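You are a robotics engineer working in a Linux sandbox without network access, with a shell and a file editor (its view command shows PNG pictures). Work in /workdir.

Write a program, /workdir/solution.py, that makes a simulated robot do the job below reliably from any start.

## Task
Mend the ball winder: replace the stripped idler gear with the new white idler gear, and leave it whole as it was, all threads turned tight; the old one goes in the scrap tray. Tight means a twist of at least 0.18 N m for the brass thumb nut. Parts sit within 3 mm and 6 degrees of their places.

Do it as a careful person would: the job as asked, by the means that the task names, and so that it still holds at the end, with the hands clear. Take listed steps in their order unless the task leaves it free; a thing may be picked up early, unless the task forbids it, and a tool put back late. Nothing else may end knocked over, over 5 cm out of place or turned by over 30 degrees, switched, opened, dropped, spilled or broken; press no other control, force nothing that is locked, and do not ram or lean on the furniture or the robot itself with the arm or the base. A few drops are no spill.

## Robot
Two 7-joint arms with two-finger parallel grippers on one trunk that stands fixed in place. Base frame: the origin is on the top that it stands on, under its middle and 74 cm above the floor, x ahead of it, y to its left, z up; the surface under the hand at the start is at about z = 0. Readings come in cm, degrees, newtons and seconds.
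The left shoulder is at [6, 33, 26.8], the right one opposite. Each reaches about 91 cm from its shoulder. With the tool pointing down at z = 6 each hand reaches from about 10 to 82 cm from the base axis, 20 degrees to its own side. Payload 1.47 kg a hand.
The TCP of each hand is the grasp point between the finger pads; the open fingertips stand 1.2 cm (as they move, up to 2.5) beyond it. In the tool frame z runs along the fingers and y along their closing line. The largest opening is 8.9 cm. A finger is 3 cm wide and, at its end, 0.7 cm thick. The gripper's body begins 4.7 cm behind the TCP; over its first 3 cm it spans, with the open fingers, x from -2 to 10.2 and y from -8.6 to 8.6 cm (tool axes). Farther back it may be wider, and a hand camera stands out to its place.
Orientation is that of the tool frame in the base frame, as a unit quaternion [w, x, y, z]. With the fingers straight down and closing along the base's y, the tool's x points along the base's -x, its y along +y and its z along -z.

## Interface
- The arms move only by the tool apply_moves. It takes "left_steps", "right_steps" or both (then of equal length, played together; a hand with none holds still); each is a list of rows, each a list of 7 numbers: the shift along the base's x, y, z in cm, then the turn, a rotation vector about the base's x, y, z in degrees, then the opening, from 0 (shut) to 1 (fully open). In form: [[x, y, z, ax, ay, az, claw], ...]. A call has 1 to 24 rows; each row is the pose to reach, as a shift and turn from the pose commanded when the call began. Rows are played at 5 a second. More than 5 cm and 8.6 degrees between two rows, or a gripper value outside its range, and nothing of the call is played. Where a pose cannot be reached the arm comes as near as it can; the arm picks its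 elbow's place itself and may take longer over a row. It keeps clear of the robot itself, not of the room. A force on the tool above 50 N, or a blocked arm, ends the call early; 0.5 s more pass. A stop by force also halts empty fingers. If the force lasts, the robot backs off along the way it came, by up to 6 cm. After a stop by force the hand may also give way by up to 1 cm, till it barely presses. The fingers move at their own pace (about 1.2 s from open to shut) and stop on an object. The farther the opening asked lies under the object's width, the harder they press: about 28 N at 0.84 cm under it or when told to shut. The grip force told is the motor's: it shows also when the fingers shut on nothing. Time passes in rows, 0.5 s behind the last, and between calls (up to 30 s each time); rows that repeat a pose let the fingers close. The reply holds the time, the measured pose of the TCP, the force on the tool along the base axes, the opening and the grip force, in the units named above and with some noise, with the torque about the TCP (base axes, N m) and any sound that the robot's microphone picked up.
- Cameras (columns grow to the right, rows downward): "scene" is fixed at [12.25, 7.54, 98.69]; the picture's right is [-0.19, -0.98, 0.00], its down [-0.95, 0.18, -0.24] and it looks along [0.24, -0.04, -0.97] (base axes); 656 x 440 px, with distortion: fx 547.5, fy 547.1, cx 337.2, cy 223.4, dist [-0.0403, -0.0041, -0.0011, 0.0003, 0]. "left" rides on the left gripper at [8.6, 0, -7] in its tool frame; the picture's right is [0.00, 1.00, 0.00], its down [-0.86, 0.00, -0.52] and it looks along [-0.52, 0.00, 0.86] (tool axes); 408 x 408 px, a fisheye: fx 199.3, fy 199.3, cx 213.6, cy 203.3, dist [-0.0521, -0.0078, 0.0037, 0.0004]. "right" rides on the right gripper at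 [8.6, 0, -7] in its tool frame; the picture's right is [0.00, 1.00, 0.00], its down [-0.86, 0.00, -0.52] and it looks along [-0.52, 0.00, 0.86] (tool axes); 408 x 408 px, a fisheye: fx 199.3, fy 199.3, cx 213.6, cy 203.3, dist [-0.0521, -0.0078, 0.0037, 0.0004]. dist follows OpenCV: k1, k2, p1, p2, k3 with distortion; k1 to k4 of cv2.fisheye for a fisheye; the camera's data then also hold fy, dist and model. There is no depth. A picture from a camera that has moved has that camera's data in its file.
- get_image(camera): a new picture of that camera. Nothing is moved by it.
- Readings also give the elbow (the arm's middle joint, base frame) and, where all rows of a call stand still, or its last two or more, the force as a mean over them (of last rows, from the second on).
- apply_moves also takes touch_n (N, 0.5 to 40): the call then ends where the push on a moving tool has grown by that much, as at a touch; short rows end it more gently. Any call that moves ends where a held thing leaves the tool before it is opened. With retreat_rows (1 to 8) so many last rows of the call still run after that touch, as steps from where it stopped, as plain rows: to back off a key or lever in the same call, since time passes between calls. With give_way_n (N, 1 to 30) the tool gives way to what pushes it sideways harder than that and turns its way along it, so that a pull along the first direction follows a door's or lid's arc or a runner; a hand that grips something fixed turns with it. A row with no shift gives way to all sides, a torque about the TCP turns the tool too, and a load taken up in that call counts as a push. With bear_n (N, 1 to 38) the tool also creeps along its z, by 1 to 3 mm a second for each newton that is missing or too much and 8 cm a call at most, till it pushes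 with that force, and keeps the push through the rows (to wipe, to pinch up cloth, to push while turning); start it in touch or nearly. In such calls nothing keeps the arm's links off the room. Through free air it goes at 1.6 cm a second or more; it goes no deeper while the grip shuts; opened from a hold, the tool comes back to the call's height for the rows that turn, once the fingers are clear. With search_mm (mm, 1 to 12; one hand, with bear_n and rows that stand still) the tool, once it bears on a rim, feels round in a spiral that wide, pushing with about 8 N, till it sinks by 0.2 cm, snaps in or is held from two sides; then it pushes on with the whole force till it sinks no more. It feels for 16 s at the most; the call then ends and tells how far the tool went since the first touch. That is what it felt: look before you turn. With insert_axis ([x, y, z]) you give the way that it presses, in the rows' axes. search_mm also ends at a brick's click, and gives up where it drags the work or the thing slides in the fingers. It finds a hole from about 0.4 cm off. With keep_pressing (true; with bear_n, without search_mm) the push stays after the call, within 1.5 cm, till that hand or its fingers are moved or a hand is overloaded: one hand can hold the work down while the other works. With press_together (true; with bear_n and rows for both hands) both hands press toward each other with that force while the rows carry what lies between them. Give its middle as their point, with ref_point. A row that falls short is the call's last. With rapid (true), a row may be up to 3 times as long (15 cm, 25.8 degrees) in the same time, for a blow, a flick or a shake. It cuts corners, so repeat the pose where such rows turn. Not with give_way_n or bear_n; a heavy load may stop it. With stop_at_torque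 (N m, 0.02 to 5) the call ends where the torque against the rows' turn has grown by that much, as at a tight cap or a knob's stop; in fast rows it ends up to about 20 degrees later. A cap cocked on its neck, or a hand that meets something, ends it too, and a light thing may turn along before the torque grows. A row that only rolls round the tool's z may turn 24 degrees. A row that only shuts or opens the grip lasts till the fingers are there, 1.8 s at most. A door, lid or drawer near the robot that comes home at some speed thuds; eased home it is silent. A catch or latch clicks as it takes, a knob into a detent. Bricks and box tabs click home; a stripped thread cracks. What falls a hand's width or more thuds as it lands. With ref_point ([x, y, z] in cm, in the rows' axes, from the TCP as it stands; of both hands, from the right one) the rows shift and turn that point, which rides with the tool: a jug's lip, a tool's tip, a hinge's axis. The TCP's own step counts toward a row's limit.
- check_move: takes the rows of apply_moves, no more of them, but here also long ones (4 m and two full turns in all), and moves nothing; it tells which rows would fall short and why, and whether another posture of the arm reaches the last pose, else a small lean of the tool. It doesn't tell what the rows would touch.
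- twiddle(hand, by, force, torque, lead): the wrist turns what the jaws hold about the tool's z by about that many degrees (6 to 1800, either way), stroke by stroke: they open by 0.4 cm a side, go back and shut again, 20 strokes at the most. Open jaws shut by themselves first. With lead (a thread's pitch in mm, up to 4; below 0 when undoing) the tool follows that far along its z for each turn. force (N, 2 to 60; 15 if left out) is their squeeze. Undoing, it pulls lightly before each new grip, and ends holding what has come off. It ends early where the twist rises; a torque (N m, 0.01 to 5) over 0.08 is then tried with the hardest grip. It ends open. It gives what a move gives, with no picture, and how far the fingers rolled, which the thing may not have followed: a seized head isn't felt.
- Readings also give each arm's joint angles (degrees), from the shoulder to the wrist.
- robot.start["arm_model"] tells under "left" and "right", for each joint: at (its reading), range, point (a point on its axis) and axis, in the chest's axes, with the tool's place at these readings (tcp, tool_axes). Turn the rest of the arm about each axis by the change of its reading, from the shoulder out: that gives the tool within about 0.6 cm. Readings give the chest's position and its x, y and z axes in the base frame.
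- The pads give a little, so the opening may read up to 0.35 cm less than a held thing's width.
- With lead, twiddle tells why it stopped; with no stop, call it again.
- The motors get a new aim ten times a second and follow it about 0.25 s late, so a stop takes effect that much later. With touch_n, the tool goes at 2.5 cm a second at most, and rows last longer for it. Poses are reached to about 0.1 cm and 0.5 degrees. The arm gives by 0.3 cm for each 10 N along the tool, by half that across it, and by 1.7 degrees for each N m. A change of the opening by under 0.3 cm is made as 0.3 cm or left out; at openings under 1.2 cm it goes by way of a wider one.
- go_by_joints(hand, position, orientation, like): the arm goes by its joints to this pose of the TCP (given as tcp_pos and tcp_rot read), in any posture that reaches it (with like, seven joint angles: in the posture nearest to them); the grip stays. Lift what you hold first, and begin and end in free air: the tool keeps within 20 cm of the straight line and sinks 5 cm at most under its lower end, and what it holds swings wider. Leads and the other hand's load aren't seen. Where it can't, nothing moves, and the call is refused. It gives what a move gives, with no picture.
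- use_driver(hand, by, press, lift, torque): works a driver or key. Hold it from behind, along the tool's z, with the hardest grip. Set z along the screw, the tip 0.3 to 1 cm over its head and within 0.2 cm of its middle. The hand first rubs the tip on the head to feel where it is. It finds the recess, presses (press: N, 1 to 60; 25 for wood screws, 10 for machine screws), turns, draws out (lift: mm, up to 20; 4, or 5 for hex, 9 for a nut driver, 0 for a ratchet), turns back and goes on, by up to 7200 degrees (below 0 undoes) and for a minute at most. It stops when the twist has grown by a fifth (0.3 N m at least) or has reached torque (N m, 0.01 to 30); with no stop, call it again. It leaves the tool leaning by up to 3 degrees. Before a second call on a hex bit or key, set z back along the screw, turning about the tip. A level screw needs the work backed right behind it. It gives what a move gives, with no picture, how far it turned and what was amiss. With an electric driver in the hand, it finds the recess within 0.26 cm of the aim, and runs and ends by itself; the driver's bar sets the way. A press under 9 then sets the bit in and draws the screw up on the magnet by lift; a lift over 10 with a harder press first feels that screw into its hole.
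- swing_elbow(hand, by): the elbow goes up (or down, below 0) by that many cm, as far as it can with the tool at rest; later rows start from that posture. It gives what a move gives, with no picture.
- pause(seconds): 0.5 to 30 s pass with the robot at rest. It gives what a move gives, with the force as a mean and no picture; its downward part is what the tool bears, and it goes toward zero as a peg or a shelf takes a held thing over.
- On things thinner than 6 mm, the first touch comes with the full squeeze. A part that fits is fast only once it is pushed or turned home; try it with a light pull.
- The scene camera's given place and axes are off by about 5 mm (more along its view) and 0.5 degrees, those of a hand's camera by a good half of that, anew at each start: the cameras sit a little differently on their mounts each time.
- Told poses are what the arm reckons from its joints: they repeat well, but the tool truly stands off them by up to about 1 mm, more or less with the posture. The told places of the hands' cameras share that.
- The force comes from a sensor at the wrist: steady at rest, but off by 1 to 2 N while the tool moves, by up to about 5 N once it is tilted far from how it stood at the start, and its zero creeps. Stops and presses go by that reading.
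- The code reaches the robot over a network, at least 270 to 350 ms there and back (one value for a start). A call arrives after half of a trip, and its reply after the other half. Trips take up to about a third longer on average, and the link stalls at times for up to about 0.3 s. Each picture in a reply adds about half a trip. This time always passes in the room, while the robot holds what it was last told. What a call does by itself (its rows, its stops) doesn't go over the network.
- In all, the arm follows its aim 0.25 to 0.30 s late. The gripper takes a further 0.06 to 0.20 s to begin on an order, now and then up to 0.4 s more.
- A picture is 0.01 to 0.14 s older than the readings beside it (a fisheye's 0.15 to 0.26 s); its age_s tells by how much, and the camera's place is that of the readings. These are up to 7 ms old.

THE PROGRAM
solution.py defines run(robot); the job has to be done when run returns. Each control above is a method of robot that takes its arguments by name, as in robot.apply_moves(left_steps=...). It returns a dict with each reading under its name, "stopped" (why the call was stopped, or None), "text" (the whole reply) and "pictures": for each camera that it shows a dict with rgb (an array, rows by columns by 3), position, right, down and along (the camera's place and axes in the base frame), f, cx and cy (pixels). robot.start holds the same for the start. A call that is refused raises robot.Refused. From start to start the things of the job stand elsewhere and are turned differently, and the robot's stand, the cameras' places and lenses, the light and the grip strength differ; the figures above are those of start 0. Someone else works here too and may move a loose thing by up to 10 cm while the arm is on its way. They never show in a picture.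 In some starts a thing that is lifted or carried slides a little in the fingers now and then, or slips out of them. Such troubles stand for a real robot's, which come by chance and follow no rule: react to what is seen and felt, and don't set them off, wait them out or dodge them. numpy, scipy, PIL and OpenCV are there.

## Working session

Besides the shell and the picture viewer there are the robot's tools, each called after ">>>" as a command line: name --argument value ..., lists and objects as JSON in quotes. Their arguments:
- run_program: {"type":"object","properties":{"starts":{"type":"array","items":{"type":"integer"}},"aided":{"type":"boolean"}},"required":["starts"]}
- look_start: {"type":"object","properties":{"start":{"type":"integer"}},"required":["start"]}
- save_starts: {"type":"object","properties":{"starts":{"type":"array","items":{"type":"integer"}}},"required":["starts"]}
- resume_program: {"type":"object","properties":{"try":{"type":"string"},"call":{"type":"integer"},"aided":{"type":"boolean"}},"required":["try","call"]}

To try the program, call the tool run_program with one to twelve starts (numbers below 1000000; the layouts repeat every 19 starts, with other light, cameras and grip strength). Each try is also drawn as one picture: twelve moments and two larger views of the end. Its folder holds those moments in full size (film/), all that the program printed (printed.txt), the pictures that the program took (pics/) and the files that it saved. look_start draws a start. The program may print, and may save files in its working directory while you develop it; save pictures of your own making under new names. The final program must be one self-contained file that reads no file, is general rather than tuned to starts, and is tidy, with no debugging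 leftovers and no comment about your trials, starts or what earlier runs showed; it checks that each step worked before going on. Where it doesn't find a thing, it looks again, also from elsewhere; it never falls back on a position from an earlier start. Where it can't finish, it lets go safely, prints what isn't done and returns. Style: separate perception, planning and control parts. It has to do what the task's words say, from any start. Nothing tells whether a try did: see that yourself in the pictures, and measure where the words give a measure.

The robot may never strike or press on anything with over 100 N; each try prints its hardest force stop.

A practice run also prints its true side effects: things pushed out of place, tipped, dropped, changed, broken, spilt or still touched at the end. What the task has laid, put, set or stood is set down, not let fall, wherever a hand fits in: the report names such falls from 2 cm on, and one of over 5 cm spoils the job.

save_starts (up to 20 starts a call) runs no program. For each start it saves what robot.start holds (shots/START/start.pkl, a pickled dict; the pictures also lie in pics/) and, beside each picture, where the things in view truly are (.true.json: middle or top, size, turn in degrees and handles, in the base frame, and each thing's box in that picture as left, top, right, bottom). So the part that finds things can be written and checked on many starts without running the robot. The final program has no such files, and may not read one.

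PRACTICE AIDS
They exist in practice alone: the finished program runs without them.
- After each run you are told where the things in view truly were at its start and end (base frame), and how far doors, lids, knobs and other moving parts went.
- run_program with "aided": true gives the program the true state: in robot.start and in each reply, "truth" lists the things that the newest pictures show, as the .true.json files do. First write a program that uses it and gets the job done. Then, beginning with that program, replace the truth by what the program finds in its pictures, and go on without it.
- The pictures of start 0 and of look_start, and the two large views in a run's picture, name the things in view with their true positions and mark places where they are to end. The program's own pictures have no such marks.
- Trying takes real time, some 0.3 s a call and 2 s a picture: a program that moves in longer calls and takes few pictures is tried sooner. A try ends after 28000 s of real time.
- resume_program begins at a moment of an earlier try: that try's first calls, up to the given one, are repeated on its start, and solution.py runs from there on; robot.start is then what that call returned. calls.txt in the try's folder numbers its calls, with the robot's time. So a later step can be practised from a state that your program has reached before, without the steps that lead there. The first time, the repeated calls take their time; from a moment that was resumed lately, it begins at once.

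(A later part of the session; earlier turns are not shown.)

```bash
cd /workdir && grep -n "fitting the crank" -A48 runs/033_start67/log.txt | grep -v settle | cut -c1-260 | head -90
```

```text
540:== fitting the crank
541-#393 r t=782 9 [-7.55 25.26 -0.06 -0.24 -0.11 52.38  0.54]  p=[ 22.59 -17.97  12.01] f=-2.1 tl=0.2 F=[-0.2 -0.3 -0.2] T=0.00 o=4.79 j7=30 
542-#394 picture
544-   confirm crank -> True [ 22.61 -17.97   0.9 ]  e=0.74/135 cpu=0.1
545-#395 r t=784 1 [ 0.02 -0.    0.    0.23 -0.   -0.    0.54]  p=[ 22.62 -17.96  11.99] f=-1.9 tl=0.1 F=[-0.3 -0.2 -0.3] T=0.00 o=4.79 j7=30 
546-#396 r t=788 17 [-0.01 -0.01 -8.19 -0.11  0.   -0.12  0.54] {'touch_n': 4.0} p=[ 22.66 -17.91   3.78] f=-1.9 tl=0.2 F=[-0.3  0.1 -0.2] T=0.00 o=4.79 j7=29 
547-#397 picture
549-   confirm crank -> True [ 22.61 -17.91   0.9 ]  e=0.78/130 cpu=0.1
550-#398 r t=790 1 [-0.05 -0.    0.02 -0.12 -0.11  0.39  0.54]  p=[ 22.63 -18.03   3.8 ] f=-1.5 tl=0.1 F=[-0.4  0.1 -0.3] T=0.01 o=4.79 j7=29 
551-#399 r t=792 2 [0. 0. 0. 0. 0. 0. 0.]  p=[ 22.63 -18.02   3.81] f=-1.5 tl=0.1 F=[-0.2  0.3 -0.1] T=0.00 o=3.2 j7=29 
552-#400 picture
554-   confirm crank -> True [ 22.62 -18.04   0.9 ]  e=0.72/106 cpu=0.1
555-#401 r t=794 4 [0. 0. 1. 0. 0. 0. 0.] {'touch_n': 14} p=[ 22.65 -17.95   4.8 ] f=-1.5 tl=0.2 F=[-0.3  0.  -0.7] T=-0.01 o=3.2 j7=29 
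556-#402 r t=796 5 [0.   0.   6.36 0.   0.   0.   0.  ]  p=[ 22.63 -17.96  11.14] f=-1.5 tl=0.2 F=[-0.2  0.  -0.9] T=-0.01 o=3.2 j7=30 
557-#403 r t=798 5 [  7.77 -10.89   0.02   0.    -0.11   1.59   0.  ]  p=[ 30.41 -28.9   11.24] f=-0.1 tl=0.4 F=[-0.3  0.  -0.8] T=0.00 o=3.2 j7=7 
558-#404 picture
559-   pose_in_hand crank -> moved [-0.02 -0.01 -0.06] [-0.    0.   -0.66] [ 30.4  -28.94   8.27]  e=0.73/107 cpu=0.1
560-   follow_winder winder -> True [ 30.18 -32.98   0.9 ]  e=0.85/1046 cpu=0.3
561-#405 r t=800 1 [-0.13  0.15  0.    0.23  0.34  0.73  0.  ]  p=[ 30.25 -28.66  11.21] f=0.3 tl=0.2 F=[-0.4  0.2 -0.7] T=0.01 o=3.2 j7=7 
562-#406 r t=801 2 [ 0.03 -0.09 -0.74  0.   -0.12  0.27  0.  ] {'touch_n': 3.0} p=[ 30.31 -28.74  10.44] f=0.9 tl=0.3 F=[-0.3  0.2 -0.4] T=0.00 o=3.2 j7=6 
563-#407 picture
564-   pose_in_hand crank -> moved [-0.01 -0.01 -0.01] [0.   0.   0.87] [ 30.26 -28.77   7.46]  e=0.77/114 cpu=0.1
565-   follow_winder winder -> True [ 30.19 -32.99   0.9 ]  e=0.84/1016 cpu=0.3
566-#408 r t=803 1 [-0.   -0.02  0.    0.01 -0.23 -1.19  0.  ]  p=[ 30.26 -28.85  10.42] f=-0.1 tl=0.4 F=[-0.1  0.  -0.6] T=-0.01 o=3.2 j7=7 
567-#409 r t=807 15 [ 0.05  0.09 -2.34  0.35  0.34 -0.16  0.  ] {'touch_n': 3.0} p=[ 30.3  -28.77   8.78] f=-0.1 tl=0.5 F=[-0.7 -0.2  0.1] T=-0.01 o=3.2 j7=6 stopped in row 13 (right hand): the force on the tool changed by as much as was asked; the commanded p
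568-#410 r t=808 4 [0. 0. 0. 0. 0. 0. 0.]  p=[ 30.31 -28.77   8.78] f=-0.1 tl=0.5 F=[-0.3 -0.2 -0.2] T=-0.01 o=3.2 j7=6 
569-#411 r t=810 6 [0. 0. 0. 0. 0. 0. 0.] {'bear_n': 5, 'give_way_n': 1} p=[ 30.34 -28.78   8.77] f=-0.1 tl=0.5 F=[-0.3 -0.1  3.9] T=-0.01 o=3.2 j7=6 
570-#412 r t=813 10 [0. 0. 0. 0. 0. 0. 0.] {'bear_n': 23, 'give_way_n': 2} p=[ 30.33 -28.78   8.64] f=-0.1 tl=0.6 F=[-0.6 -0.8 21.8] T=-0.01 o=3.2 j7=7 heard: snap
571-#413 r t=815 6 [0. 0. 0. 0. 0. 0. 0.] {'bear_n': 1, 'give_way_n': 1} p=[ 30.16 -28.76   8.6 ] f=-0.1 tl=0.3 F=[ 1.5 -0.2 -0.4] T=0.00 o=3.2 j7=7 heard: pop
572-#414 r t=818 10 [0. 0. 0. 0. 0. 0. 0.] {'bear_n': 27, 'give_way_n': 2} p=[ 30.31 -28.78   8.24] f=-0.1 tl=0.5 F=[-2.4 -1.  27.3] T=0.00 o=3.2 j7=7 heard: snap
573-#415 r t=820 6 [0. 0. 0. 0. 0. 0. 0.] {'bear_n': 1, 'give_way_n': 1} p=[ 30.13 -28.8    8.21] f=-0.1 tl=0.4 F=[ 1.3  1.9 -0.3] T=0.00 o=3.2 j7=7 heard: pop
574-#416 r t=823 10 [0. 0. 0. 0. 0. 0. 0.] {'bear_n': 31, 'give_way_n': 2} p=[ 30.28 -28.75   7.96] f=-0.2 tl=0.1 F=[-1.4 -1.6 29.5] T=0.00 o=3.2 j7=7 heard: snap
575-#417 r t=825 6 [0. 0. 0. 0. 0. 0. 0.] {'bear_n': 1, 'give_way_n': 1} p=[ 30.11 -28.73   8.01] f=-0.2 tl=0.7 F=[ 2.3 -0.6 -0.5] T=-0.01 o=3.2 j7=8 heard: pop
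576-!! SETBACK the crank does not snap home
577:== fitting the crank
578-#418 r t=827 3 [0.   0.   3.23 0.   0.   0.   0.  ]  p=[ 29.91 -28.76  11.19] f=-0.2 tl=0.8 F=[-0.4 -0.1 -1. ] T=0.00 o=3.2 j7=7 
579-#419 r t=828 1 [ 0.4  -0.    0.05  0.35 -0.8  -0.05  0.  ]  p=[ 30.36 -28.72  11.27] f=-0.2 tl=0.2 F=[-0.5 -0.1 -0.6] T=-0.01 o=3.2 j7=7 
580-#420 picture
581-   pose_in_hand crank -> moved [-0.02 -0.03  0.78] [ 0.   -0.    0.04] [ 30.29 -28.79   9.07]  e=0.71/116 cpu=0.1
582-   follow_winder winder -> True [ 29.88 -33.01   0.9 ]  e=0.85/1064 cpu=0.3
583-#421 r t=830 1 [-0.45 -0.02  0.    0.12 -0.23  1.44  0.  ]  p=[ 29.99 -28.74  11.2 ] f=1.1 tl=0.5 F=[-0.1 -0.3 -0.7] T=-0.01 o=3.2 j7=6 
584-#422 r t=831 4 [-0.08 -0.   -1.5  -0.34  0.11  0.06  0.  ] {'touch_n': 3.0} p=[ 29.91 -28.75   9.79] f=1.1 tl=0.1 F=[-0.3  0.  -0.8] T=-0.01 o=3.2 j7=6 
585-#423 picture
586-   pose_in_hand crank -> moved [-0.01  0.    0.11] [0.   0.   0.56] [ 29.84 -28.82   7.7 ]  e=0.70/110 cpu=0.1
587-   follow_winder winder -> True [ 29.86 -32.99   0.9 ]  e=0.79/1017 cpu=0.3
588-#424 r t=833 1 [-0.01  0.02  0.    0.12 -0.11 -0.48  0.  ]  p=[ 29.88 -28.76   9.75] f=0.6 tl=0.5 F=[-0.4 -0.2 -0.7] T=-0.01 o=3.2 j7=7 
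589-#425 r t=836 16 [ 0.02  0.03 -2.56  0.47  0.35  0.1   0.  ] {'touch_n': 3.0} p=[ 29.96 -28.73   8.99] f=0.6 tl=0.0 F=[ 0.8 -0.2 -0.3] T=-0.01 o=3.2 j7=7 stopped in row 7 (right hand): the force on the tool changed by as much as was asked; the commanded pos
590-#426 r t=837 4 [0. 0. 0. 0. 0. 0. 0.]  p=[ 29.96 -28.73   8.99] f=0.6 tl=0.1 F=[ 0.6 -0.2 -0.5] T=-0.01 o=3.2 j7=7 
591-#427 r t=841 16 [0. 0. 0. 0. 0. 0. 0.] {'bear_n': 5, 'give_way_n': 1} p=[ 30.04 -28.74   8.09] f=0.6 tl=0.2 F=[ 0.7 -0.2  4.1] T=0.00 o=3.2 j7=7 
592-#428 r t=844 10 [0. 0. 0. 0. 0. 0. 0.] {'bear_n': 23, 'give_way_n': 2} p=[ 30.04 -28.75   7.95] f=0.6 tl=0.2 F=[ 0.  -1.8 22.5] T=-0.01 o=3.2 j7=7 heard: snap
593-#429 r t=846 6 [0. 0. 0. 0. 0. 0. 0.] {'bear_n': 1, 'give_way_n': 1} p=[ 30.02 -28.75   7.95] f=0.6 tl=0.1 F=[ 1.2  3.1 -0.5] T=-0.02 o=3.2 j7=6 
594-#430 r t=848 2 [0.   0.   0.   0.   0.   0.   0.54]  p=[ 30.   -28.77   7.94] f=0.6 tl=0.1 F=[-0.3 -0.3 -0.5] T=0.01 o=4.75 j7=6 
595-#431 r t=850 5 [0.   0.   4.   0.   0.   0.   0.54]  p=[ 29.96 -28.78  11.95] f=0.6 tl=0.2 F=[-0.5  0.1 -0.6] T=-0.01 o=4.75 j7=6 
596-#432 picture
597-   follow_winder winder -> True [ 29.82 -32.98   0.9 ]  e=0.83/982 cpu=0.3
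598-   sits_home crank -> True [ 29.78 -28.78   5.7 ]  e=0.79/130 cpu=0.0 dz=0.01
599-== fitting the cone
600-#433 r t=852 2 [0.   0.   2.18 0.   0.   0.   0.57]  p=[ 29.95 -28.76  14.14] f=0.6 tl=0.4 F=[-0.3  0.   0.1] T=-0.01 o=5.08 j7=7 
601-#434 r t=855 12 [ -8.58 -19.16  -0.01  -0.36   0.18  90.05   0.57]  p=[ 21.38 -47.94  14.09] f=91.1 tl=0.4 F=[-0.2  0.  -0.4] T=-0.01 o=5.08 j7=-103 
602-#435 r t=857 swing_elbow  {'hand': 'right', 'by': 25} p=[ 21.39 -47.85  14.09] f=90.9 tl=0.4 F=[-0.6  0.1 -0.8] T=0.00 o=5.08 j7=-123 right hand out of reach, approached as far as the arm can: row 1
603-#436 r t=858 1 [-0.02 -0.07 -1.22  0.16 -0.32 -0.27  0.57]  p=[ 21.31 -47.98  12.94] f=90.4 tl=0.5 F=[-0.3  0.2 -0.4] T=-0.01 o=5.08 j7=-123 
604-#437 picture
606-   confirm cone -> True [ 21.36 -47.93   0.9 ]  e=0.89/205 cpu=0.0
607-#438 r t=859 1 [ 0.05  0.05  0.   -0.41  0.24  0.22  0.57]  p=[ 21.43 -47.93  12.84] f=90.9 tl=0.2 F=[-0.4 -0.2 -0.6] T=-0.01 o=5.08 j7=-123 
608-#439 r t=862 10 [-0.07  0.   -4.64  0.16  0.   -0.27  0.57] {'touch_n': 4.0} p=[ 21.36 -47.96   8.25] f=90.9 tl=0.2 F=[-0.2 -0.5 -0.5] T=-0.02 o=5.08 j7=-123 
609-#440 picture
611-   confirm cone -> True [ 21.37 -47.91   0.9 ]  e=0.89/203 cpu=0.0
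612-#441 r t=864 1 [ 0.01  0.05 -0.05  0.16  0.   -0.27  0.57]  p=[ 21.36 -47.96   8.22] f=90.4 tl=0.2 F=[-0.4 -0.1 -0.3] T=-0.01 o=5.08 j7=-122 
613-#442 r t=866 2 [0. 0. 0. 0. 0. 0. 0.]  p=[ 21.36 -47.96   8.24] f=90.4 tl=0.2 F=[-1.  -0.1  0.1] T=-0.01 o=3.49 j7=-122 
614-#443 picture
616-   confirm cone -> True [ 21.3  -47.92   0.9 ]  e=0.71/176 cpu=0.0
617-#444 r t=868 4 [0. 0. 1. 0. 0. 0. 0.] {'touch_n': 14} p=[ 21.32 -47.95   9.16] f=90.4 tl=0.2 F=[ 0.   0.  -0.6] T=-0.01 o=3.49 j7=-122 
618-#445 r t=870 5 [0.   0.   6.42 0.   0.   0.   0.  ]  p=[ 21.33 -47.93  15.62] f=90.4 tl=0.2 F=[-0.2 -0.2 -0.7] T=-0.01 o=3.49 j7=-122 
619-#446 r t=872 5 [ 8.6  10.71 -0.04  0.    0.    0.22  0.  ]  p=[ 29.92 -37.14  15.58] f=90.4 tl=0.0 F=[-0.4  0.  -0.7] T=-0.01 o=3.49 j7=-101 
620-#447 picture
621-   pose_in_hand cone -> moved [ 0.02 -0.02 -0.01] [0. 0. 0.] [ 29.87 -37.1    8.23]  e=0.78/177 cpu=0.1
622-   follow_winder winder -> True [ 29.84 -33.04   0.9 ]  e=0.89/682 cpu=0.3
623-#448 r t=874 1 [ 0.01 -0.12  0.   -0.16 -0.    0.2   0.  ]  p=[ 29.95 -37.3   15.55] f=90.9 tl=0.0 F=[-0.5  0.  -0.6] T=-0.01 o=3.49 j7=-102 
624-#449 r t=875 2 [-0.02  0.04 -0.7  -0.16 -0.   -0.28  0.  ] {'touch_n': 3.0} p=[ 29.95 -37.27  14.87] f=90.4 tl=0.2 F=[ 0.   0.1 -0.6] T=0.00 o=3.49 j7=-102 
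625-#450 picture
```

```bash
cd /workdir && tail -n 22 runs/033_start67/log.txt | grep -v settle | cut -c1-250; for d in runs/033_*; do echo $d; grep -E "heard" $d/log.txt | sed -E 's/^(#[0-9]+) . t=[0-9]+ ([0-9]+) (\[[^]]*\]) (\{[^}]*\})? ?(p=.*) T=.*(heard.*)/\1 \4 \5 \6/' | cut -c1-170; done
```

```text
#451 r t=877 1 [-0.03  0.05  0.    0.    0.    0.16  0.  ]  p=[ 29.87 -37.22  14.87] f=90.4 tl=0.1 F=[-0.3  0.  -0.5] T=-0.01 o=3.49 j7=-101 
#452 r t=880 16 [ 0.05 -0.   -2.44 -0.08  0.08  0.16  0.  ] {'touch_n': 3.0} p=[ 29.91 -37.21  13.24] f=90.4 tl=0.0 F=[-0.5 -0.1  0.5] T=-0.01 o=3.49 j7=-101 stopped in row 13 (right hand): the force on the tool changed by as much as was asked; the c
#453 r t=882 4 [0. 0. 0. 0. 0. 0. 0.]  p=[ 29.92 -37.21  13.24] f=90.4 tl=0.0 F=[-0.3  0.1  0. ] T=-0.01 o=3.49 j7=-101 
#454 r t=884 6 [0. 0. 0. 0. 0. 0. 0.] {'bear_n': 5, 'give_way_n': 1} p=[ 29.99 -37.23  13.18] f=90.9 tl=0.4 F=[-1.  -0.2  4.7] T=0.00 o=3.49 j7=-102 
#455 r t=887 10 [0. 0. 0. 0. 0. 0. 0.] {'bear_n': 23, 'give_way_n': 2} p=[ 30.06 -37.2   13.02] f=91.0 tl=0.6 F=[-2.2  0.4 22.4] T=0.01 o=3.49 j7=-102 heard: snap
#456 r t=889 6 [0. 0. 0. 0. 0. 0. 0.] {'bear_n': 1, 'give_way_n': 1} p=[ 30.01 -37.2   13.02] f=90.8 tl=0.5 F=[ 0.  -1.8  3.2] T=0.01 o=3.49 j7=-101 
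#457 r t=891 2 [0.   0.   0.   0.   0.   0.   0.57]  p=[ 30.02 -37.2   13.02] f=90.8 tl=0.5 F=[-0.2 -0.2 -0.3] T=0.00 o=5.04 j7=-101 
#458 r t=893 4 [0.   0.   4.   0.   0.   0.   0.57]  p=[ 29.83 -37.22  16.94] f=90.9 tl=0.5 F=[-0.3  0.  -0.5] T=-0.01 o=5.04 j7=-101 
#459 picture
   follow_winder winder -> True [ 29.8  -33.03   0.9 ]  e=0.92/631 cpu=0.3
   sits_home cone -> True [ 29.83 -37.23   5.7 ]  e=0.93/205 cpu=0.0 dz=-0.04
== checking the scrap tray
#460 r t=897 10 [  9.61 -25.88  -4.94   0.13  -0.5   -7.88   1.  ]  p=[ 39.46 -63.16  11.96] f=82.8 tl=0.3 F=[-0.3  0.  -0.7] T=0.00 o=8.89 j7=-127 
#461 picture
   confirm scrap tray -> True [ 39.41 -63.08   0.9 ]  e=0.93/168 cpu=0.2
   confirm stripped gear -> True [ 39.4  -63.37   1.3 ]  e=0.80/137 cpu=0.0
== clearing the hands
#462 r t=901 11 [ 0.    0.   16.04  0.    0.    0.    1.  ]  p=[ 39.53 -63.12  28.08] f=82.9 tl=0.2 F=[-0.3 -0.1 -0.7] T=0.00 o=8.89 j7=-123 
#463 r t=905 16 [  -9.53    8.12    4.92    0.1     0.26 -125.38    1.  ]  p=[ 29.99 -54.95  33.  ] f=-42.9 tl=0.1 F=[-0.1 -0.1 -0.3] T=0.01 o=8.89 j7=2 
== clearing the hands
runs/033_start64
#20 {'touch_n': 14} p=[35.47  7.98 14.77] f=-89.9 tl=0.1 F=[-0.4  0.3 -0.5] heard: pop
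#41 {'touch_n': 14} p=[35.51 16.26 10.45] f=-0.1 tl=0.2 F=[-0.2  0.2 -0.2] heard: pop
#419 {'bear_n': 23, 'give_way_n': 2} p=[35.57 16.34  8.62] f=-1.1 tl=0.3 F=[-1.1  0.5 22.3] heard: snap
#420 {'bear_n': 1, 'give_way_n': 1} p=[35.48 16.38  8.58] f=-1.0 tl=0.1 F=[0.  0.5 1.1] heard: pop
#421 {'bear_n': 27, 'give_way_n': 2} p=[35.61 16.32  8.24] f=-1.1 tl=0.8 F=[-2.3  1.3 27.3] heard: snap
#422 {'bear_n': 1, 'give_way_n': 1} p=[35.48 16.41  8.27] f=-1.3 tl=0.6 F=[ 2.8 -1.4 -0.9] heard: pop
#423 {'bear_n': 31, 'give_way_n': 2} p=[35.65 16.37  7.88] f=-1.3 tl=0.1 F=[-2.3 -0.7 30.4] heard: snap
#448 {'bear_n': 23, 'give_way_n': 2} p=[35.29  8.06 13.09] f=-89.0 tl=0.4 F=[ 0.9  0.2 20.4] heard: snap
runs/033_start65
#20 {'touch_n': 14} p=[35.43  7.65 14.83] f=-90.1 tl=0.2 F=[ 0.1 -0.2 -0.5] heard: pop
#41 {'touch_n': 14} p=[35.53 16.07 10.4 ] f=0.9 tl=0.1 F=[-0.5 -0.3 -0.3] heard: pop
runs/033_start66
#20 {'touch_n': 14} p=[ 30.61 -37.29  14.78] f=89.6 tl=0.1 F=[-0.2  0.  -0.7] heard: pop
#41 {'touch_n': 14} p=[ 30.61 -28.88  10.44] f=-1.0 tl=0.3 F=[-0.1  0.  -0.2] heard: pop
#411 {'bear_n': 23, 'give_way_n': 2} p=[ 30.69 -28.88   8.66] f=0.6 tl=0.5 F=[-1.5 -1.6 22.4] heard: snap
#438 {'bear_n': 23, 'give_way_n': 2} p=[ 30.6  -37.35  12.99] f=89.4 tl=0.1 F=[-2.  -1.1 22.3] heard: snap
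runs/033_start67
#20 {'touch_n': 14} p=[ 30.4  -37.23  14.79] f=89.5 tl=0.3 F=[-0.2 -0.1 -0.4] heard: pop
#41 {'touch_n': 14} p=[ 30.47 -28.78  10.44] f=-0.3 tl=0.3 F=[-0.3  0.2 -0.4] heard: pop
#412 {'bear_n': 23, 'give_way_n': 2} p=[ 30.33 -28.78   8.64] f=-0.1 tl=0.6 F=[-0.6 -0.8 21.8] heard: snap
#413 {'bear_n': 1, 'give_way_n': 1} p=[ 30.16 -28.76   8.6 ] f=-0.1 tl=0.3 F=[ 1.5 -0.2 -0.4] heard: pop
#414 {'bear_n': 27, 'give_way_n': 2} p=[ 30.31 -28.78   8.24] f=-0.1 tl=0.5 F=[-2.4 -1.  27.3] heard: snap
#415 {'bear_n': 1, 'give_way_n': 1} p=[ 30.13 -28.8    8.21] f=-0.1 tl=0.4 F=[ 1.3  1.9 -0.3] heard: pop
#416 {'bear_n': 31, 'give_way_n': 2} p=[ 30.28 -28.75   7.96] f=-0.2 tl=0.1 F=[-1.4 -1.6 29.5] heard: snap
#417 {'bear_n': 1, 'give_way_n': 1} p=[ 30.11 -28.73   8.01] f=-0.2 tl=0.7 F=[ 2.3 -0.6 -0.5] heard: pop
#428 {'bear_n': 23, 'give_way_n': 2} p=[ 30.04 -28.75   7.95] f=0.6 tl=0.2 F=[ 0.  -1.8 22.5] heard: snap
#455 {'bear_n': 23, 'give_way_n': 2} p=[ 30.06 -37.2   13.02] f=91.0 tl=0.6 F=[-2.2  0.4 22.4] heard: snap
runs/033_start68
#20 {'touch_n': 14} p=[35.44  7.86 14.73] f=-90.2 tl=0.6 F=[ 0.  -0.1 -0.3] heard: pop
#41 {'touch_n': 14} p=[35.49 16.32 10.42] f=0.5 tl=0.4 F=[-0.2  0.  -0.5] heard: pop
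#414 {'bear_n': 23, 'give_way_n': 2} p=[35.42 16.29  8.61] f=-0.8 tl=0.3 F=[-0.6 -0.1 22. ] heard: snap
#440 {'bear_n': 23, 'give_way_n': 2} p=[35.36  8.01 13.02] f=-90.2 tl=0.3 F=[-2.   1.2 23.4] heard: snap
runs/033_start69
#20 {'touch_n': 14} p=[ 35.6  -32.04  14.83] f=89.8 tl=0.0 F=[ 0.  -0.3 -0.2] heard: pop
#41 {'touch_n': 14} p=[ 35.61 -23.8   10.42] f=-0.3 tl=0.4 F=[-0.2 -0.2 -0.5] heard: pop
#463 {'bear_n': 23, 'give_way_n': 2} p=[ 35.54 -23.83   8.54] f=-0.3 tl=0.3 F=[-1.9  0.1 22.1] heard: snap
#489 {'bear_n': 23, 'give_way_n': 2} p=[ 35.5  -32.12  13.04] f=90.2 tl=0.5 F=[-1.5  0.6 22.3] heard: snap
runs/033_start70
#22 {'touch_n': 14} p=[ 35.54 -27.3   14.85] f=89.4 tl=0.4 F=[-0.1 -0.2 -0.5] heard: pop
#43 {'touch_n': 14} p=[ 35.62 -18.9   10.44] f=0.2 tl=0.3 F=[-0.2 -0.1 -0.1] heard: pop
#483 {'bear_n': 23, 'give_way_n': 2} p=[ 35.67 -18.84   8.59] f=-1.0 tl=0.4 F=[-1.3 -0.8 21.8] heard: snap
#509 {'bear_n': 23, 'give_way_n': 2} p=[ 35.54 -27.37  13.08] f=90.1 tl=0.2 F=[-2.7 -1.  24. ] heard: snap
runs/033_start71
#20 {'touch_n': 14} p=[ 35.48 -32.11  14.8 ] f=89.8 tl=0.3 F=[-0.1  0.  -0.4] heard: pop
#41 {'touch_n': 14} p=[ 35.57 -23.71  10.36] f=-0.3 tl=0.3 F=[ 0.1  0.  -0.4] heard: pop
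#413 {'bear_n': 23, 'give_way_n': 2} p=[ 35.53 -23.73   8.64] f=0.3 tl=0.5 F=[-0.1 -0.2 21.3] heard: snap
#438 {'bear_n': 23, 'give_way_n': 2} p=[ 35.37 -31.99  13.05] f=89.8 tl=0.3 F=[-0.3 -1.9 22.1] heard: snap
runs/033_start72
#20 {'touch_n': 14} p=[ 35.49 -37.05  14.75] f=90.1 tl=0.2 F=[-0.1  0.1 -1. ] heard: pop
#41 {'touch_n': 14} p=[ 35.47 -28.71  10.41] f=-0.3 tl=0.4 F=[ 0.3  0.5 -0.8] heard: pop
#422 {'bear_n': 23, 'give_way_n': 2} p=[ 35.43 -28.68   8.62] f=-3.7 tl=0.8 F=[-2.3  1.  23.8] heard: snap
#448 {'bear_n': 23, 'give_way_n': 2} p=[ 35.3  -36.82  13.04] f=89.3 tl=0.6 F=[-2.6  0.3 23.3] heard: snap
runs/033_start73
runs/033_start74
#21 {'touch_n': 14} p=[35.5   7.66 14.85] f=-90.2 tl=0.4 F=[-0.3  0.1 -0.3] heard: pop
#42 {'touch_n': 14} p=[35.52 16.03 10.44] f=0.3 tl=0.1 F=[ 0.1 -0.1 -0.2] heard: pop
#415 {'bear_n': 23, 'give_way_n': 2} p=[35.2  16.22  8.57] f=0.5 tl=0.6 F=[ 0.   0.3 20.4] heard: snap
#441 {'bear_n': 23, 'give_way_n': 2} p=[35.38  7.68 13.07] f=-90.2 tl=0.7 F=[-1.2  1.2 20.9] heard: snap
runs/033_start75
#21 {'touch_n': 14} p=[30.38  2.66 14.83] f=-90.2 tl=0.2 F=[ 0.  -0.2 -0.3] heard: pop
#42 {'touch_n': 14} p=[30.29 11.11 10.4 ] f=-0.5 tl=0.3 F=[-0.1 -0.2 -0.2] heard: pop
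#418 {'bear_n': 23, 'give_way_n': 2} p=[30.24 11.18  8.56] f=1.4 tl=0.1 F=[-1.1  0.1 21.5] heard: snap
#444 {'bear_n': 23, 'give_way_n': 2} p=[30.3   2.67 12.96] f=-90.1 tl=0.5 F=[ 1.   1.4 22.7] heard: snap
```

```bash
cd /workdir && sed -n '/def snap_home/,/^$/p;/def fit/,/^$/p' tmp/solution_final1.py | tail -42; grep -h "bear_n': 20" -A3 runs/026_start4[0-3]/log.txt | cut -c1-220
```

```text
def fit_edges(bodies, views, others, spread, axes=None, mount_spread=None, reaches=(3, 2, 1.5, 1.5)):
    """Moves the bodies as one so that their edges fall on those of the pictures.

def fit_fallen(part, poses, views, others, floor):
    """Fits the part's edges from each of the poses and gives the pose that the pictures bear out best."""
    waist = Pose(part.waist * UP)

    def fit(self):
        """Puts the held part on its seat, makes it fast, and looks whether it is home."""
        part = self.held
        self.thread_on()
        if part.solids is NUT:
            self.screw_home()
        else:
            if part.perch:
                self.snap_home()
            self.bear(1, 4)
            self.leave_seated()
            self.release()
        self.inspect(part)

    def snap_home(self):
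        for force in (20, 26):
            self.bear(force, 10, give_way_n=2)
            if self.arm.heard("snap"):
                return
            self.bear(1, 8)
            if not self.feel_to(self.arm.pose.raised(0.6), pace=0.06):
                return
        raise Setback(f"the {self.held.name} does not snap home")

    def fit(self, part):
        self.make_room(part)
        hand = self.hand_for(self.scene.base.pose.p)
        self.take(part, hand)
        hand.fit()

#425 l t=856 10 [0. 0. 0. 0. 0. 0. 0.] {'bear_n': 20, 'give_way_n': 2} p=[35.6  16.22  8.58] f=-1.8 tl=0.2 F=[-2.6  1.2 21.1] T=0.03 o=3.2 j7=24 heard: snap
#426 l t=858 4 [0. 0. 0. 0. 0. 0. 0.] {'bear_n': 1} p=[35.59 16.22  8.58] f=-1.8 tl=0.1 F=[ 6.9 -3.9  0.8] T=0.02 o=3.2 j7=24 
#427 l t=860 2 [0.   0.   0.   0.   0.   0.   0.54]  p=[35.59 16.21  8.58] f=-1.9 tl=0.0 F=[-0.3  0.2 -0.2] T=0.01 o=4.8 j7=24 
#428 l t=862 4 [0.   0.   4.   0.   0.   0.   0.54]  p=[35.22 16.36 12.38] f=-1.8 tl=0.5 F=[-0.3  0.7 -0.3] T=0.00 o=4.8 j7=23 
--
#451 l t=898 10 [0. 0. 0. 0. 0. 0. 0.] {'bear_n': 20, 'give_way_n': 2} p=[35.64  7.83 12.98] f=-89.6 tl=0.6 F=[-1.8  3.1 20.4] T=0.01 o=3.47 j7=-51 heard: snap
#452 l t=900 4 [0. 0. 0. 0. 0. 0. 0.] {'bear_n': 1} p=[35.6   7.88 13.  ] f=-89.6 tl=0.8 F=[ 6.2 -3.6 -1.2] T=0.02 o=3.47 j7=-51 
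#453 l t=902 2 [0.   0.   0.   0.   0.   0.   0.57]  p=[35.6   7.88 13.  ] f=-89.7 tl=0.9 F=[-0.1  0.6  0.4] T=0.00 o=5.04 j7=-51 
#454 l t=903 4 [0.   0.   4.   0.   0.   0.   0.57]  p=[35.27  8.1  16.83] f=-89.6 tl=0.4 F=[-0.3  0.2  0. ] T=0.01 o=5.04 j7=-52 
--
#419 r t=833 10 [0. 0. 0. 0. 0. 0. 0.] {'bear_n': 20, 'give_way_n': 2} p=[ 35.49 -18.75   8.59] f=-1.4 tl=0.3 F=[-1.1 -0.5 20.3] T=0.00 o=3.2 j7=22 heard: snap
#420 r t=834 4 [0. 0. 0. 0. 0. 0. 0.] {'bear_n': 1} p=[ 35.48 -18.75   8.6 ] f=-1.4 tl=0.3 F=[7.5 3.4 1.5] T=0.01 o=3.2 j7=22 
#421 r t=837 2 [0.   0.   0.   0.   0.   0.   0.54]  p=[ 35.48 -18.74   8.59] f=-1.4 tl=0.2 F=[ 0.7 -0.2  0.3] T=0.01 o=4.79 j7=22 
#422 r t=838 4 [0.   0.   4.   0.   0.   0.   0.54]  p=[ 35.02 -18.93  12.32] f=-1.4 tl=0.4 F=[ 0.7 -0.6  0.3] T=-0.01 o=4.79 j7=21 
--
#445 r t=876 10 [0. 0. 0. 0. 0. 0. 0.] {'bear_n': 20, 'give_way_n': 2} p=[ 35.4  -27.03  13.02] f=89.2 tl=0.6 F=[-1.8 -0.6 19.5] T=-0.02 o=3.46 j7=-71 heard: snap
#446 r t=878 4 [0. 0. 0. 0. 0. 0. 0.] {'bear_n': 1} p=[ 35.38 -27.03  13.02] f=89.2 tl=0.5 F=[8.6 1.7 1.6] T=0.00 o=3.46 j7=-71 
#447 r t=880 2 [0.   0.   0.   0.   0.   0.   0.57]  p=[ 35.39 -27.03  13.02] f=89.2 tl=0.5 F=[ 0.8 -0.4  0.4] T=0.00 o=5.05 j7=-71 
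#448 r t=882 4 [0.   0.   4.   0.   0.   0.   0.57]  p=[ 34.94 -27.11  16.71] f=89.2 tl=1.0 F=[ 0.9 -0.1  0.3] T=0.00 o=5.05 j7=-71 
--
#411 r t=844 10 [0. 0. 0. 0. 0. 0. 0.] {'bear_n': 20, 'give_way_n': 2} p=[ 35.87 -23.79   8.7 ] f=-0.9 tl=0.4 F=[-2.5 -1.2 20.5] T=-0.01 o=3.2 j7=15 heard: snap
#412 r t=846 4 [0. 0. 0. 0. 0. 0. 0.] {'bear_n': 1} p=[ 35.82 -23.79   8.7 ] f=-0.8 tl=0.4 F=[6.5 1.2 2. ] T=0.06 o=3.2 j7=15 
#413 r t=848 2 [0.   0.   0.   0.   0.   0.   0.54]  p=[ 35.82 -23.78   8.7 ] f=-0.7 tl=0.4 F=[-0.9 -0.1  0.4] T=-0.02 o=4.8 j7=15 
#414 r t=849 4 [0.   0.   4.   0.   0.   0.   0.54]  p=[ 35.38 -23.92  12.38] f=-1.1 tl=0.6 F=[-1.   0.3  0.1] T=-0.02 o=4.8 j7=15 
--
#437 r t=887 10 [0. 0. 0. 0. 0. 0. 0.] {'bear_n': 20, 'give_way_n': 2} p=[ 35.54 -32.13  13.03] f=90.0 tl=0.8 F=[-1.4  1.2 18. ] T=0.02 o=3.47 j7=-77 heard: snap
#438 r t=889 4 [0. 0. 0. 0. 0. 0. 0.] {'bear_n': 1} p=[ 35.53 -32.14  13.03] f=89.8 tl=0.9 F=[ 5.8  1.1 -0.3] T=-0.03 o=3.47 j7=-77 
#439 r t=891 2 [0.   0.   0.   0.   0.   0.   0.57]  p=[ 35.53 -32.13  13.03] f=89.8 tl=0.9 F=[-0.9  0.   0.3] T=-0.02 o=5.03 j7=-77 
#440 r t=893 5 [0.   0.   4.   0.   0.   0.   0.57]  p=[ 35.23 -32.13  16.84] f=89.9 tl=0.1 F=[-1.1  0.1  0.5] T=-0.02 o=5.03 j7=-77 
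--
#415 l t=828 10 [0. 0. 0. 0. 0. 0. 0.] {'bear_n': 20, 'give_way_n': 2} p=[35.46 16.31  8.66] f=0.3 tl=0.6 F=[-2.3 -1.2 20.2] T=0.03 o=3.2 j7=22 heard: snap
#416 l t=830 4 [0. 0. 0. 0. 0. 0. 0.] {'bear_n': 1} p=[35.46 16.32  8.66] f=0.5 tl=0.7 F=[ 4.6 -4.5  3.9] T=0.06 o=3.2 j7=22 
#417 l t=832 2 [0.   0.   0.   0.   0.   0.   0.54]  p=[35.46 16.32  8.65] f=0.5 tl=0.8 F=[ 0.5 -0.4 -0.1] T=0.00 o=4.8 j7=22 
#418 l t=834 4 [0.   0.   4.   0.   0.   0.   0.54]  p=[35.01 16.55 12.31] f=0.5 tl=0.5 F=[ 0.   0.  -0.3] T=0.01 o=4.8 j7=20 
--
#530 l t=1078 10 [0. 0. 0. 0. 0. 0. 0.] {'bear_n': 20, 'give_way_n': 2} p=[35.5   7.92 13.02] f=-90.2 tl=0.5 F=[-1.2  0.9 19.2] T=0.00 o=3.4 j7=-54 heard: snap
#531 l t=1080 4 [0. 0. 0. 0. 0. 0. 0.] {'bear_n': 1} p=[35.49  7.93 13.03] f=-90.2 tl=0.6 F=[ 7.  -5.3  0.1] T=0.00 o=3.4 j7=-54 
#532 l t=1082 2 [0.   0.   0.   0.   0.   0.   0.57]  p=[35.49  7.93 13.02] f=-90.2 tl=0.5 F=[-0.1 -0.2 -0.4] T=-0.01 o=5.08 j7=-54 
#533 l t=1083 4 [0.   0.   4.   0.   0.   0.   0.57]  p=[35.1   8.26 16.73] f=-90.2 tl=1.4 F=[ 0.1 -0.3 -0.3] T=-0.01 o=5.08 j7=-56 
```

```bash
cd /workdir && sed -n 16,24p runs/033_start73/calls.txt; tail -3 runs/033_start67/calls.txt; grep -c "heard: pop" runs/026_*/log.txt runs/022_*/log.txt | tr '\n' ' '; echo; grep -h "does not come off" runs/0[12]*/log.txt | sort | uniq -c; grep -n "touch_n': 14" runs/033_start73/log.txt | cut -c1-330
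```

```text
16 40.7 s apply_moves
17 41.0 s get_image
18 42.8 s apply_moves
19 44.6 s apply_moves
20 46.2 s apply_moves
21 47.9 s apply_moves
22 49.0 s apply_moves
23 50.7 s apply_moves
24 52.3 s apply_moves
461 897.2 s get_image
462 900.7 s apply_moves
463 904.8 s apply_moves
runs/026_start40/log.txt:2 runs/026_start41/log.txt:2 runs/026_start42/log.txt:2 runs/026_start43/log.txt:2 runs/026_start44/log.txt:2 runs/026_start45/log.txt:2 runs/026_start46/log.txt:2 runs/026_start47/log.txt:3 runs/026_start48/log.txt:2 runs/026_start49/log.txt:2 runs/026_start50/log.txt:2 runs/026_start51/log.txt:2 runs/022_start28/log.txt:2 runs/022_start29/log.txt:2 runs/022_start30/log.txt:2 runs/022_start31/log.txt:2 runs/022_start32/log.txt:2 runs/022_start33/log.txt:2 runs/022_start34/log.txt:2 runs/022_start35/log.txt:2 runs/022_start36/log.txt:2 runs/022_start37/log.txt:2 runs/022_start38/log.txt:2 runs/022_start39/log.txt:2 
55:#20 l t=46 7 [0.  0.  1.8 0.  0.  0.  0. ] {'touch_n': 14} p=[35.44  7.66 13.11] f=-90.2 tl=0.1 F=[ 0.6 -0.2  0.3] T=0.00 o=3.43 j7=-52 stopped in row 4 (left hand): the force on the tool changed by as much as was asked; the commanded pose now lies on the row's line, as far along as the tool got
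73:#33 l t=65 6 [0.  0.  1.8 0.  0.  0.  0. ] {'touch_n': 14} p=[35.18  7.76 13.06] f=-90.5 tl=0.2 F=[-3.6  1.3  1.7] T=-0.07 o=3.47 j7=-52 stopped in row 4 (left hand): the force on the tool changed by as much as was asked; the commanded pose now lies on the row's line, as far along as the tool got
91:#46 l t=84 6 [0.  0.  1.8 0.  0.  0.  0. ] {'touch_n': 14} p=[34.67  7.77 13.04] f=-91.9 tl=0.0 F=[-4.4  1.9  2.1] T=0.05 o=3.47 j7=-54 stopped in row 5 (left hand): the force on the tool changed by as much as was asked; the commanded pose now lies on the row's line, as far along as the tool got
110:#60 l t=104 7 [0.  0.  1.8 0.  0.  0.  0. ] {'touch_n': 14} p=[34.37  7.8  13.03] f=-93.6 tl=0.2 F=[-5.8  2.6  3.7] T=-0.08 o=3.47 j7=-55 stopped in row 4 (left hand): the force on the tool changed by as much as was asked; the commanded pose now lies on the row's line, as far along as the tool got
129:#74 l t=124 7 [0.  0.  1.8 0.  0.  0.  0. ] {'touch_n': 14} p=[34.06  7.86 13.08] f=-94.9 tl=0.3 F=[-5.4  0.4  3. ] T=-0.07 o=3.43 j7=-56 stopped in row 4 (left hand): the force on the tool changed by as much as was asked; the commanded pose now lies on the row's line, as far along as the tool got
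148:#88 l t=144 7 [0.  0.  1.8 0.  0.  0.  0. ] {'touch_n': 14} p=[33.73  7.9  13.07] f=-95.8 tl=0.6 F=[-2.3  1.2  2. ] T=-0.09 o=3.43 j7=-57 stopped in row 4 (left hand): the force on the tool changed by as much as was asked; the commanded pose now lies on the row's line, as far along as the tool got
166:#101 l t=164 7 [0.  0.  1.8 0.  0.  0.  0. ] {'touch_n': 14} p=[33.39  8.   13.05] f=-97.1 tl=0.3 F=[-3.3  2.4  3.5] T=-0.11 o=3.43 j7=-58 stopped in row 4 (left hand): the force on the tool changed by as much as was asked; the commanded pose now lies on the row's line, as far along as the tool got
184:#114 l t=184 7 [0.  0.  1.8 0.  0.  0.  0. ] {'touch_n': 14} p=[33.06  8.01 13.08] f=-98.3 tl=0.4 F=[-4.1  1.7  2.6] T=-0.04 o=3.43 j7=-59 stopped in row 4 (left hand): the force on the tool changed by as much as was asked; the commanded pose now lies on the row's line, as far along as the tool got
203:#128 l t=204 6 [0.  0.  1.8 0.  0.  0.  0. ] {'touch_n': 14} p=[32.84  8.19 13.  ] f=-99.7 tl=0.3 F=[-5.8  1.8  3.3] T=-0.09 o=3.43 j7=-61 stopped in row 4 (left hand): the force on the tool changed by as much as was asked; the commanded pose now lies on the row's line, as far along as the tool got
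221:#141 l t=223 6 [0.  0.  1.8 0.  0.  0.  0. ] {'touch_n': 14} p=[32.62  8.14 12.96] f=-100.3 tl=0.4 F=[-3.8  1.   2.6] T=-0.10 o=3.43 j7=-62 stopped in row 4 (left hand): the force on the tool changed by as much as was asked; the commanded pose now lies on the row's line, as far along as the tool got
239:#154 l t=242 7 [0.  0.  1.8 0.  0.  0.  0. ] {'touch_n': 14} p=[32.31  8.28 13.03] f=-100.9 tl=0.6 F=[-4.6  1.8  2.5] T=-0.07 o=3.4 j7=-61 stopped in row 4 (left hand): the force on the tool changed by as much as was asked; the commanded pose now lies on the row's line, as far along as the tool got
257:#167 l t=262 7 [0.  0.  1.8 0.  0.  0.  0. ] {'touch_n': 14} p=[32.02  8.33 13.02] f=-102.7 tl=0.3 F=[-6.3  3.5  4.6] T=-0.10 o=3.4 j7=-64 stopped in row 4 (left hand): the force on the tool changed by as much as was asked; the commanded pose now lies on the row's line, as far along as the tool got
```

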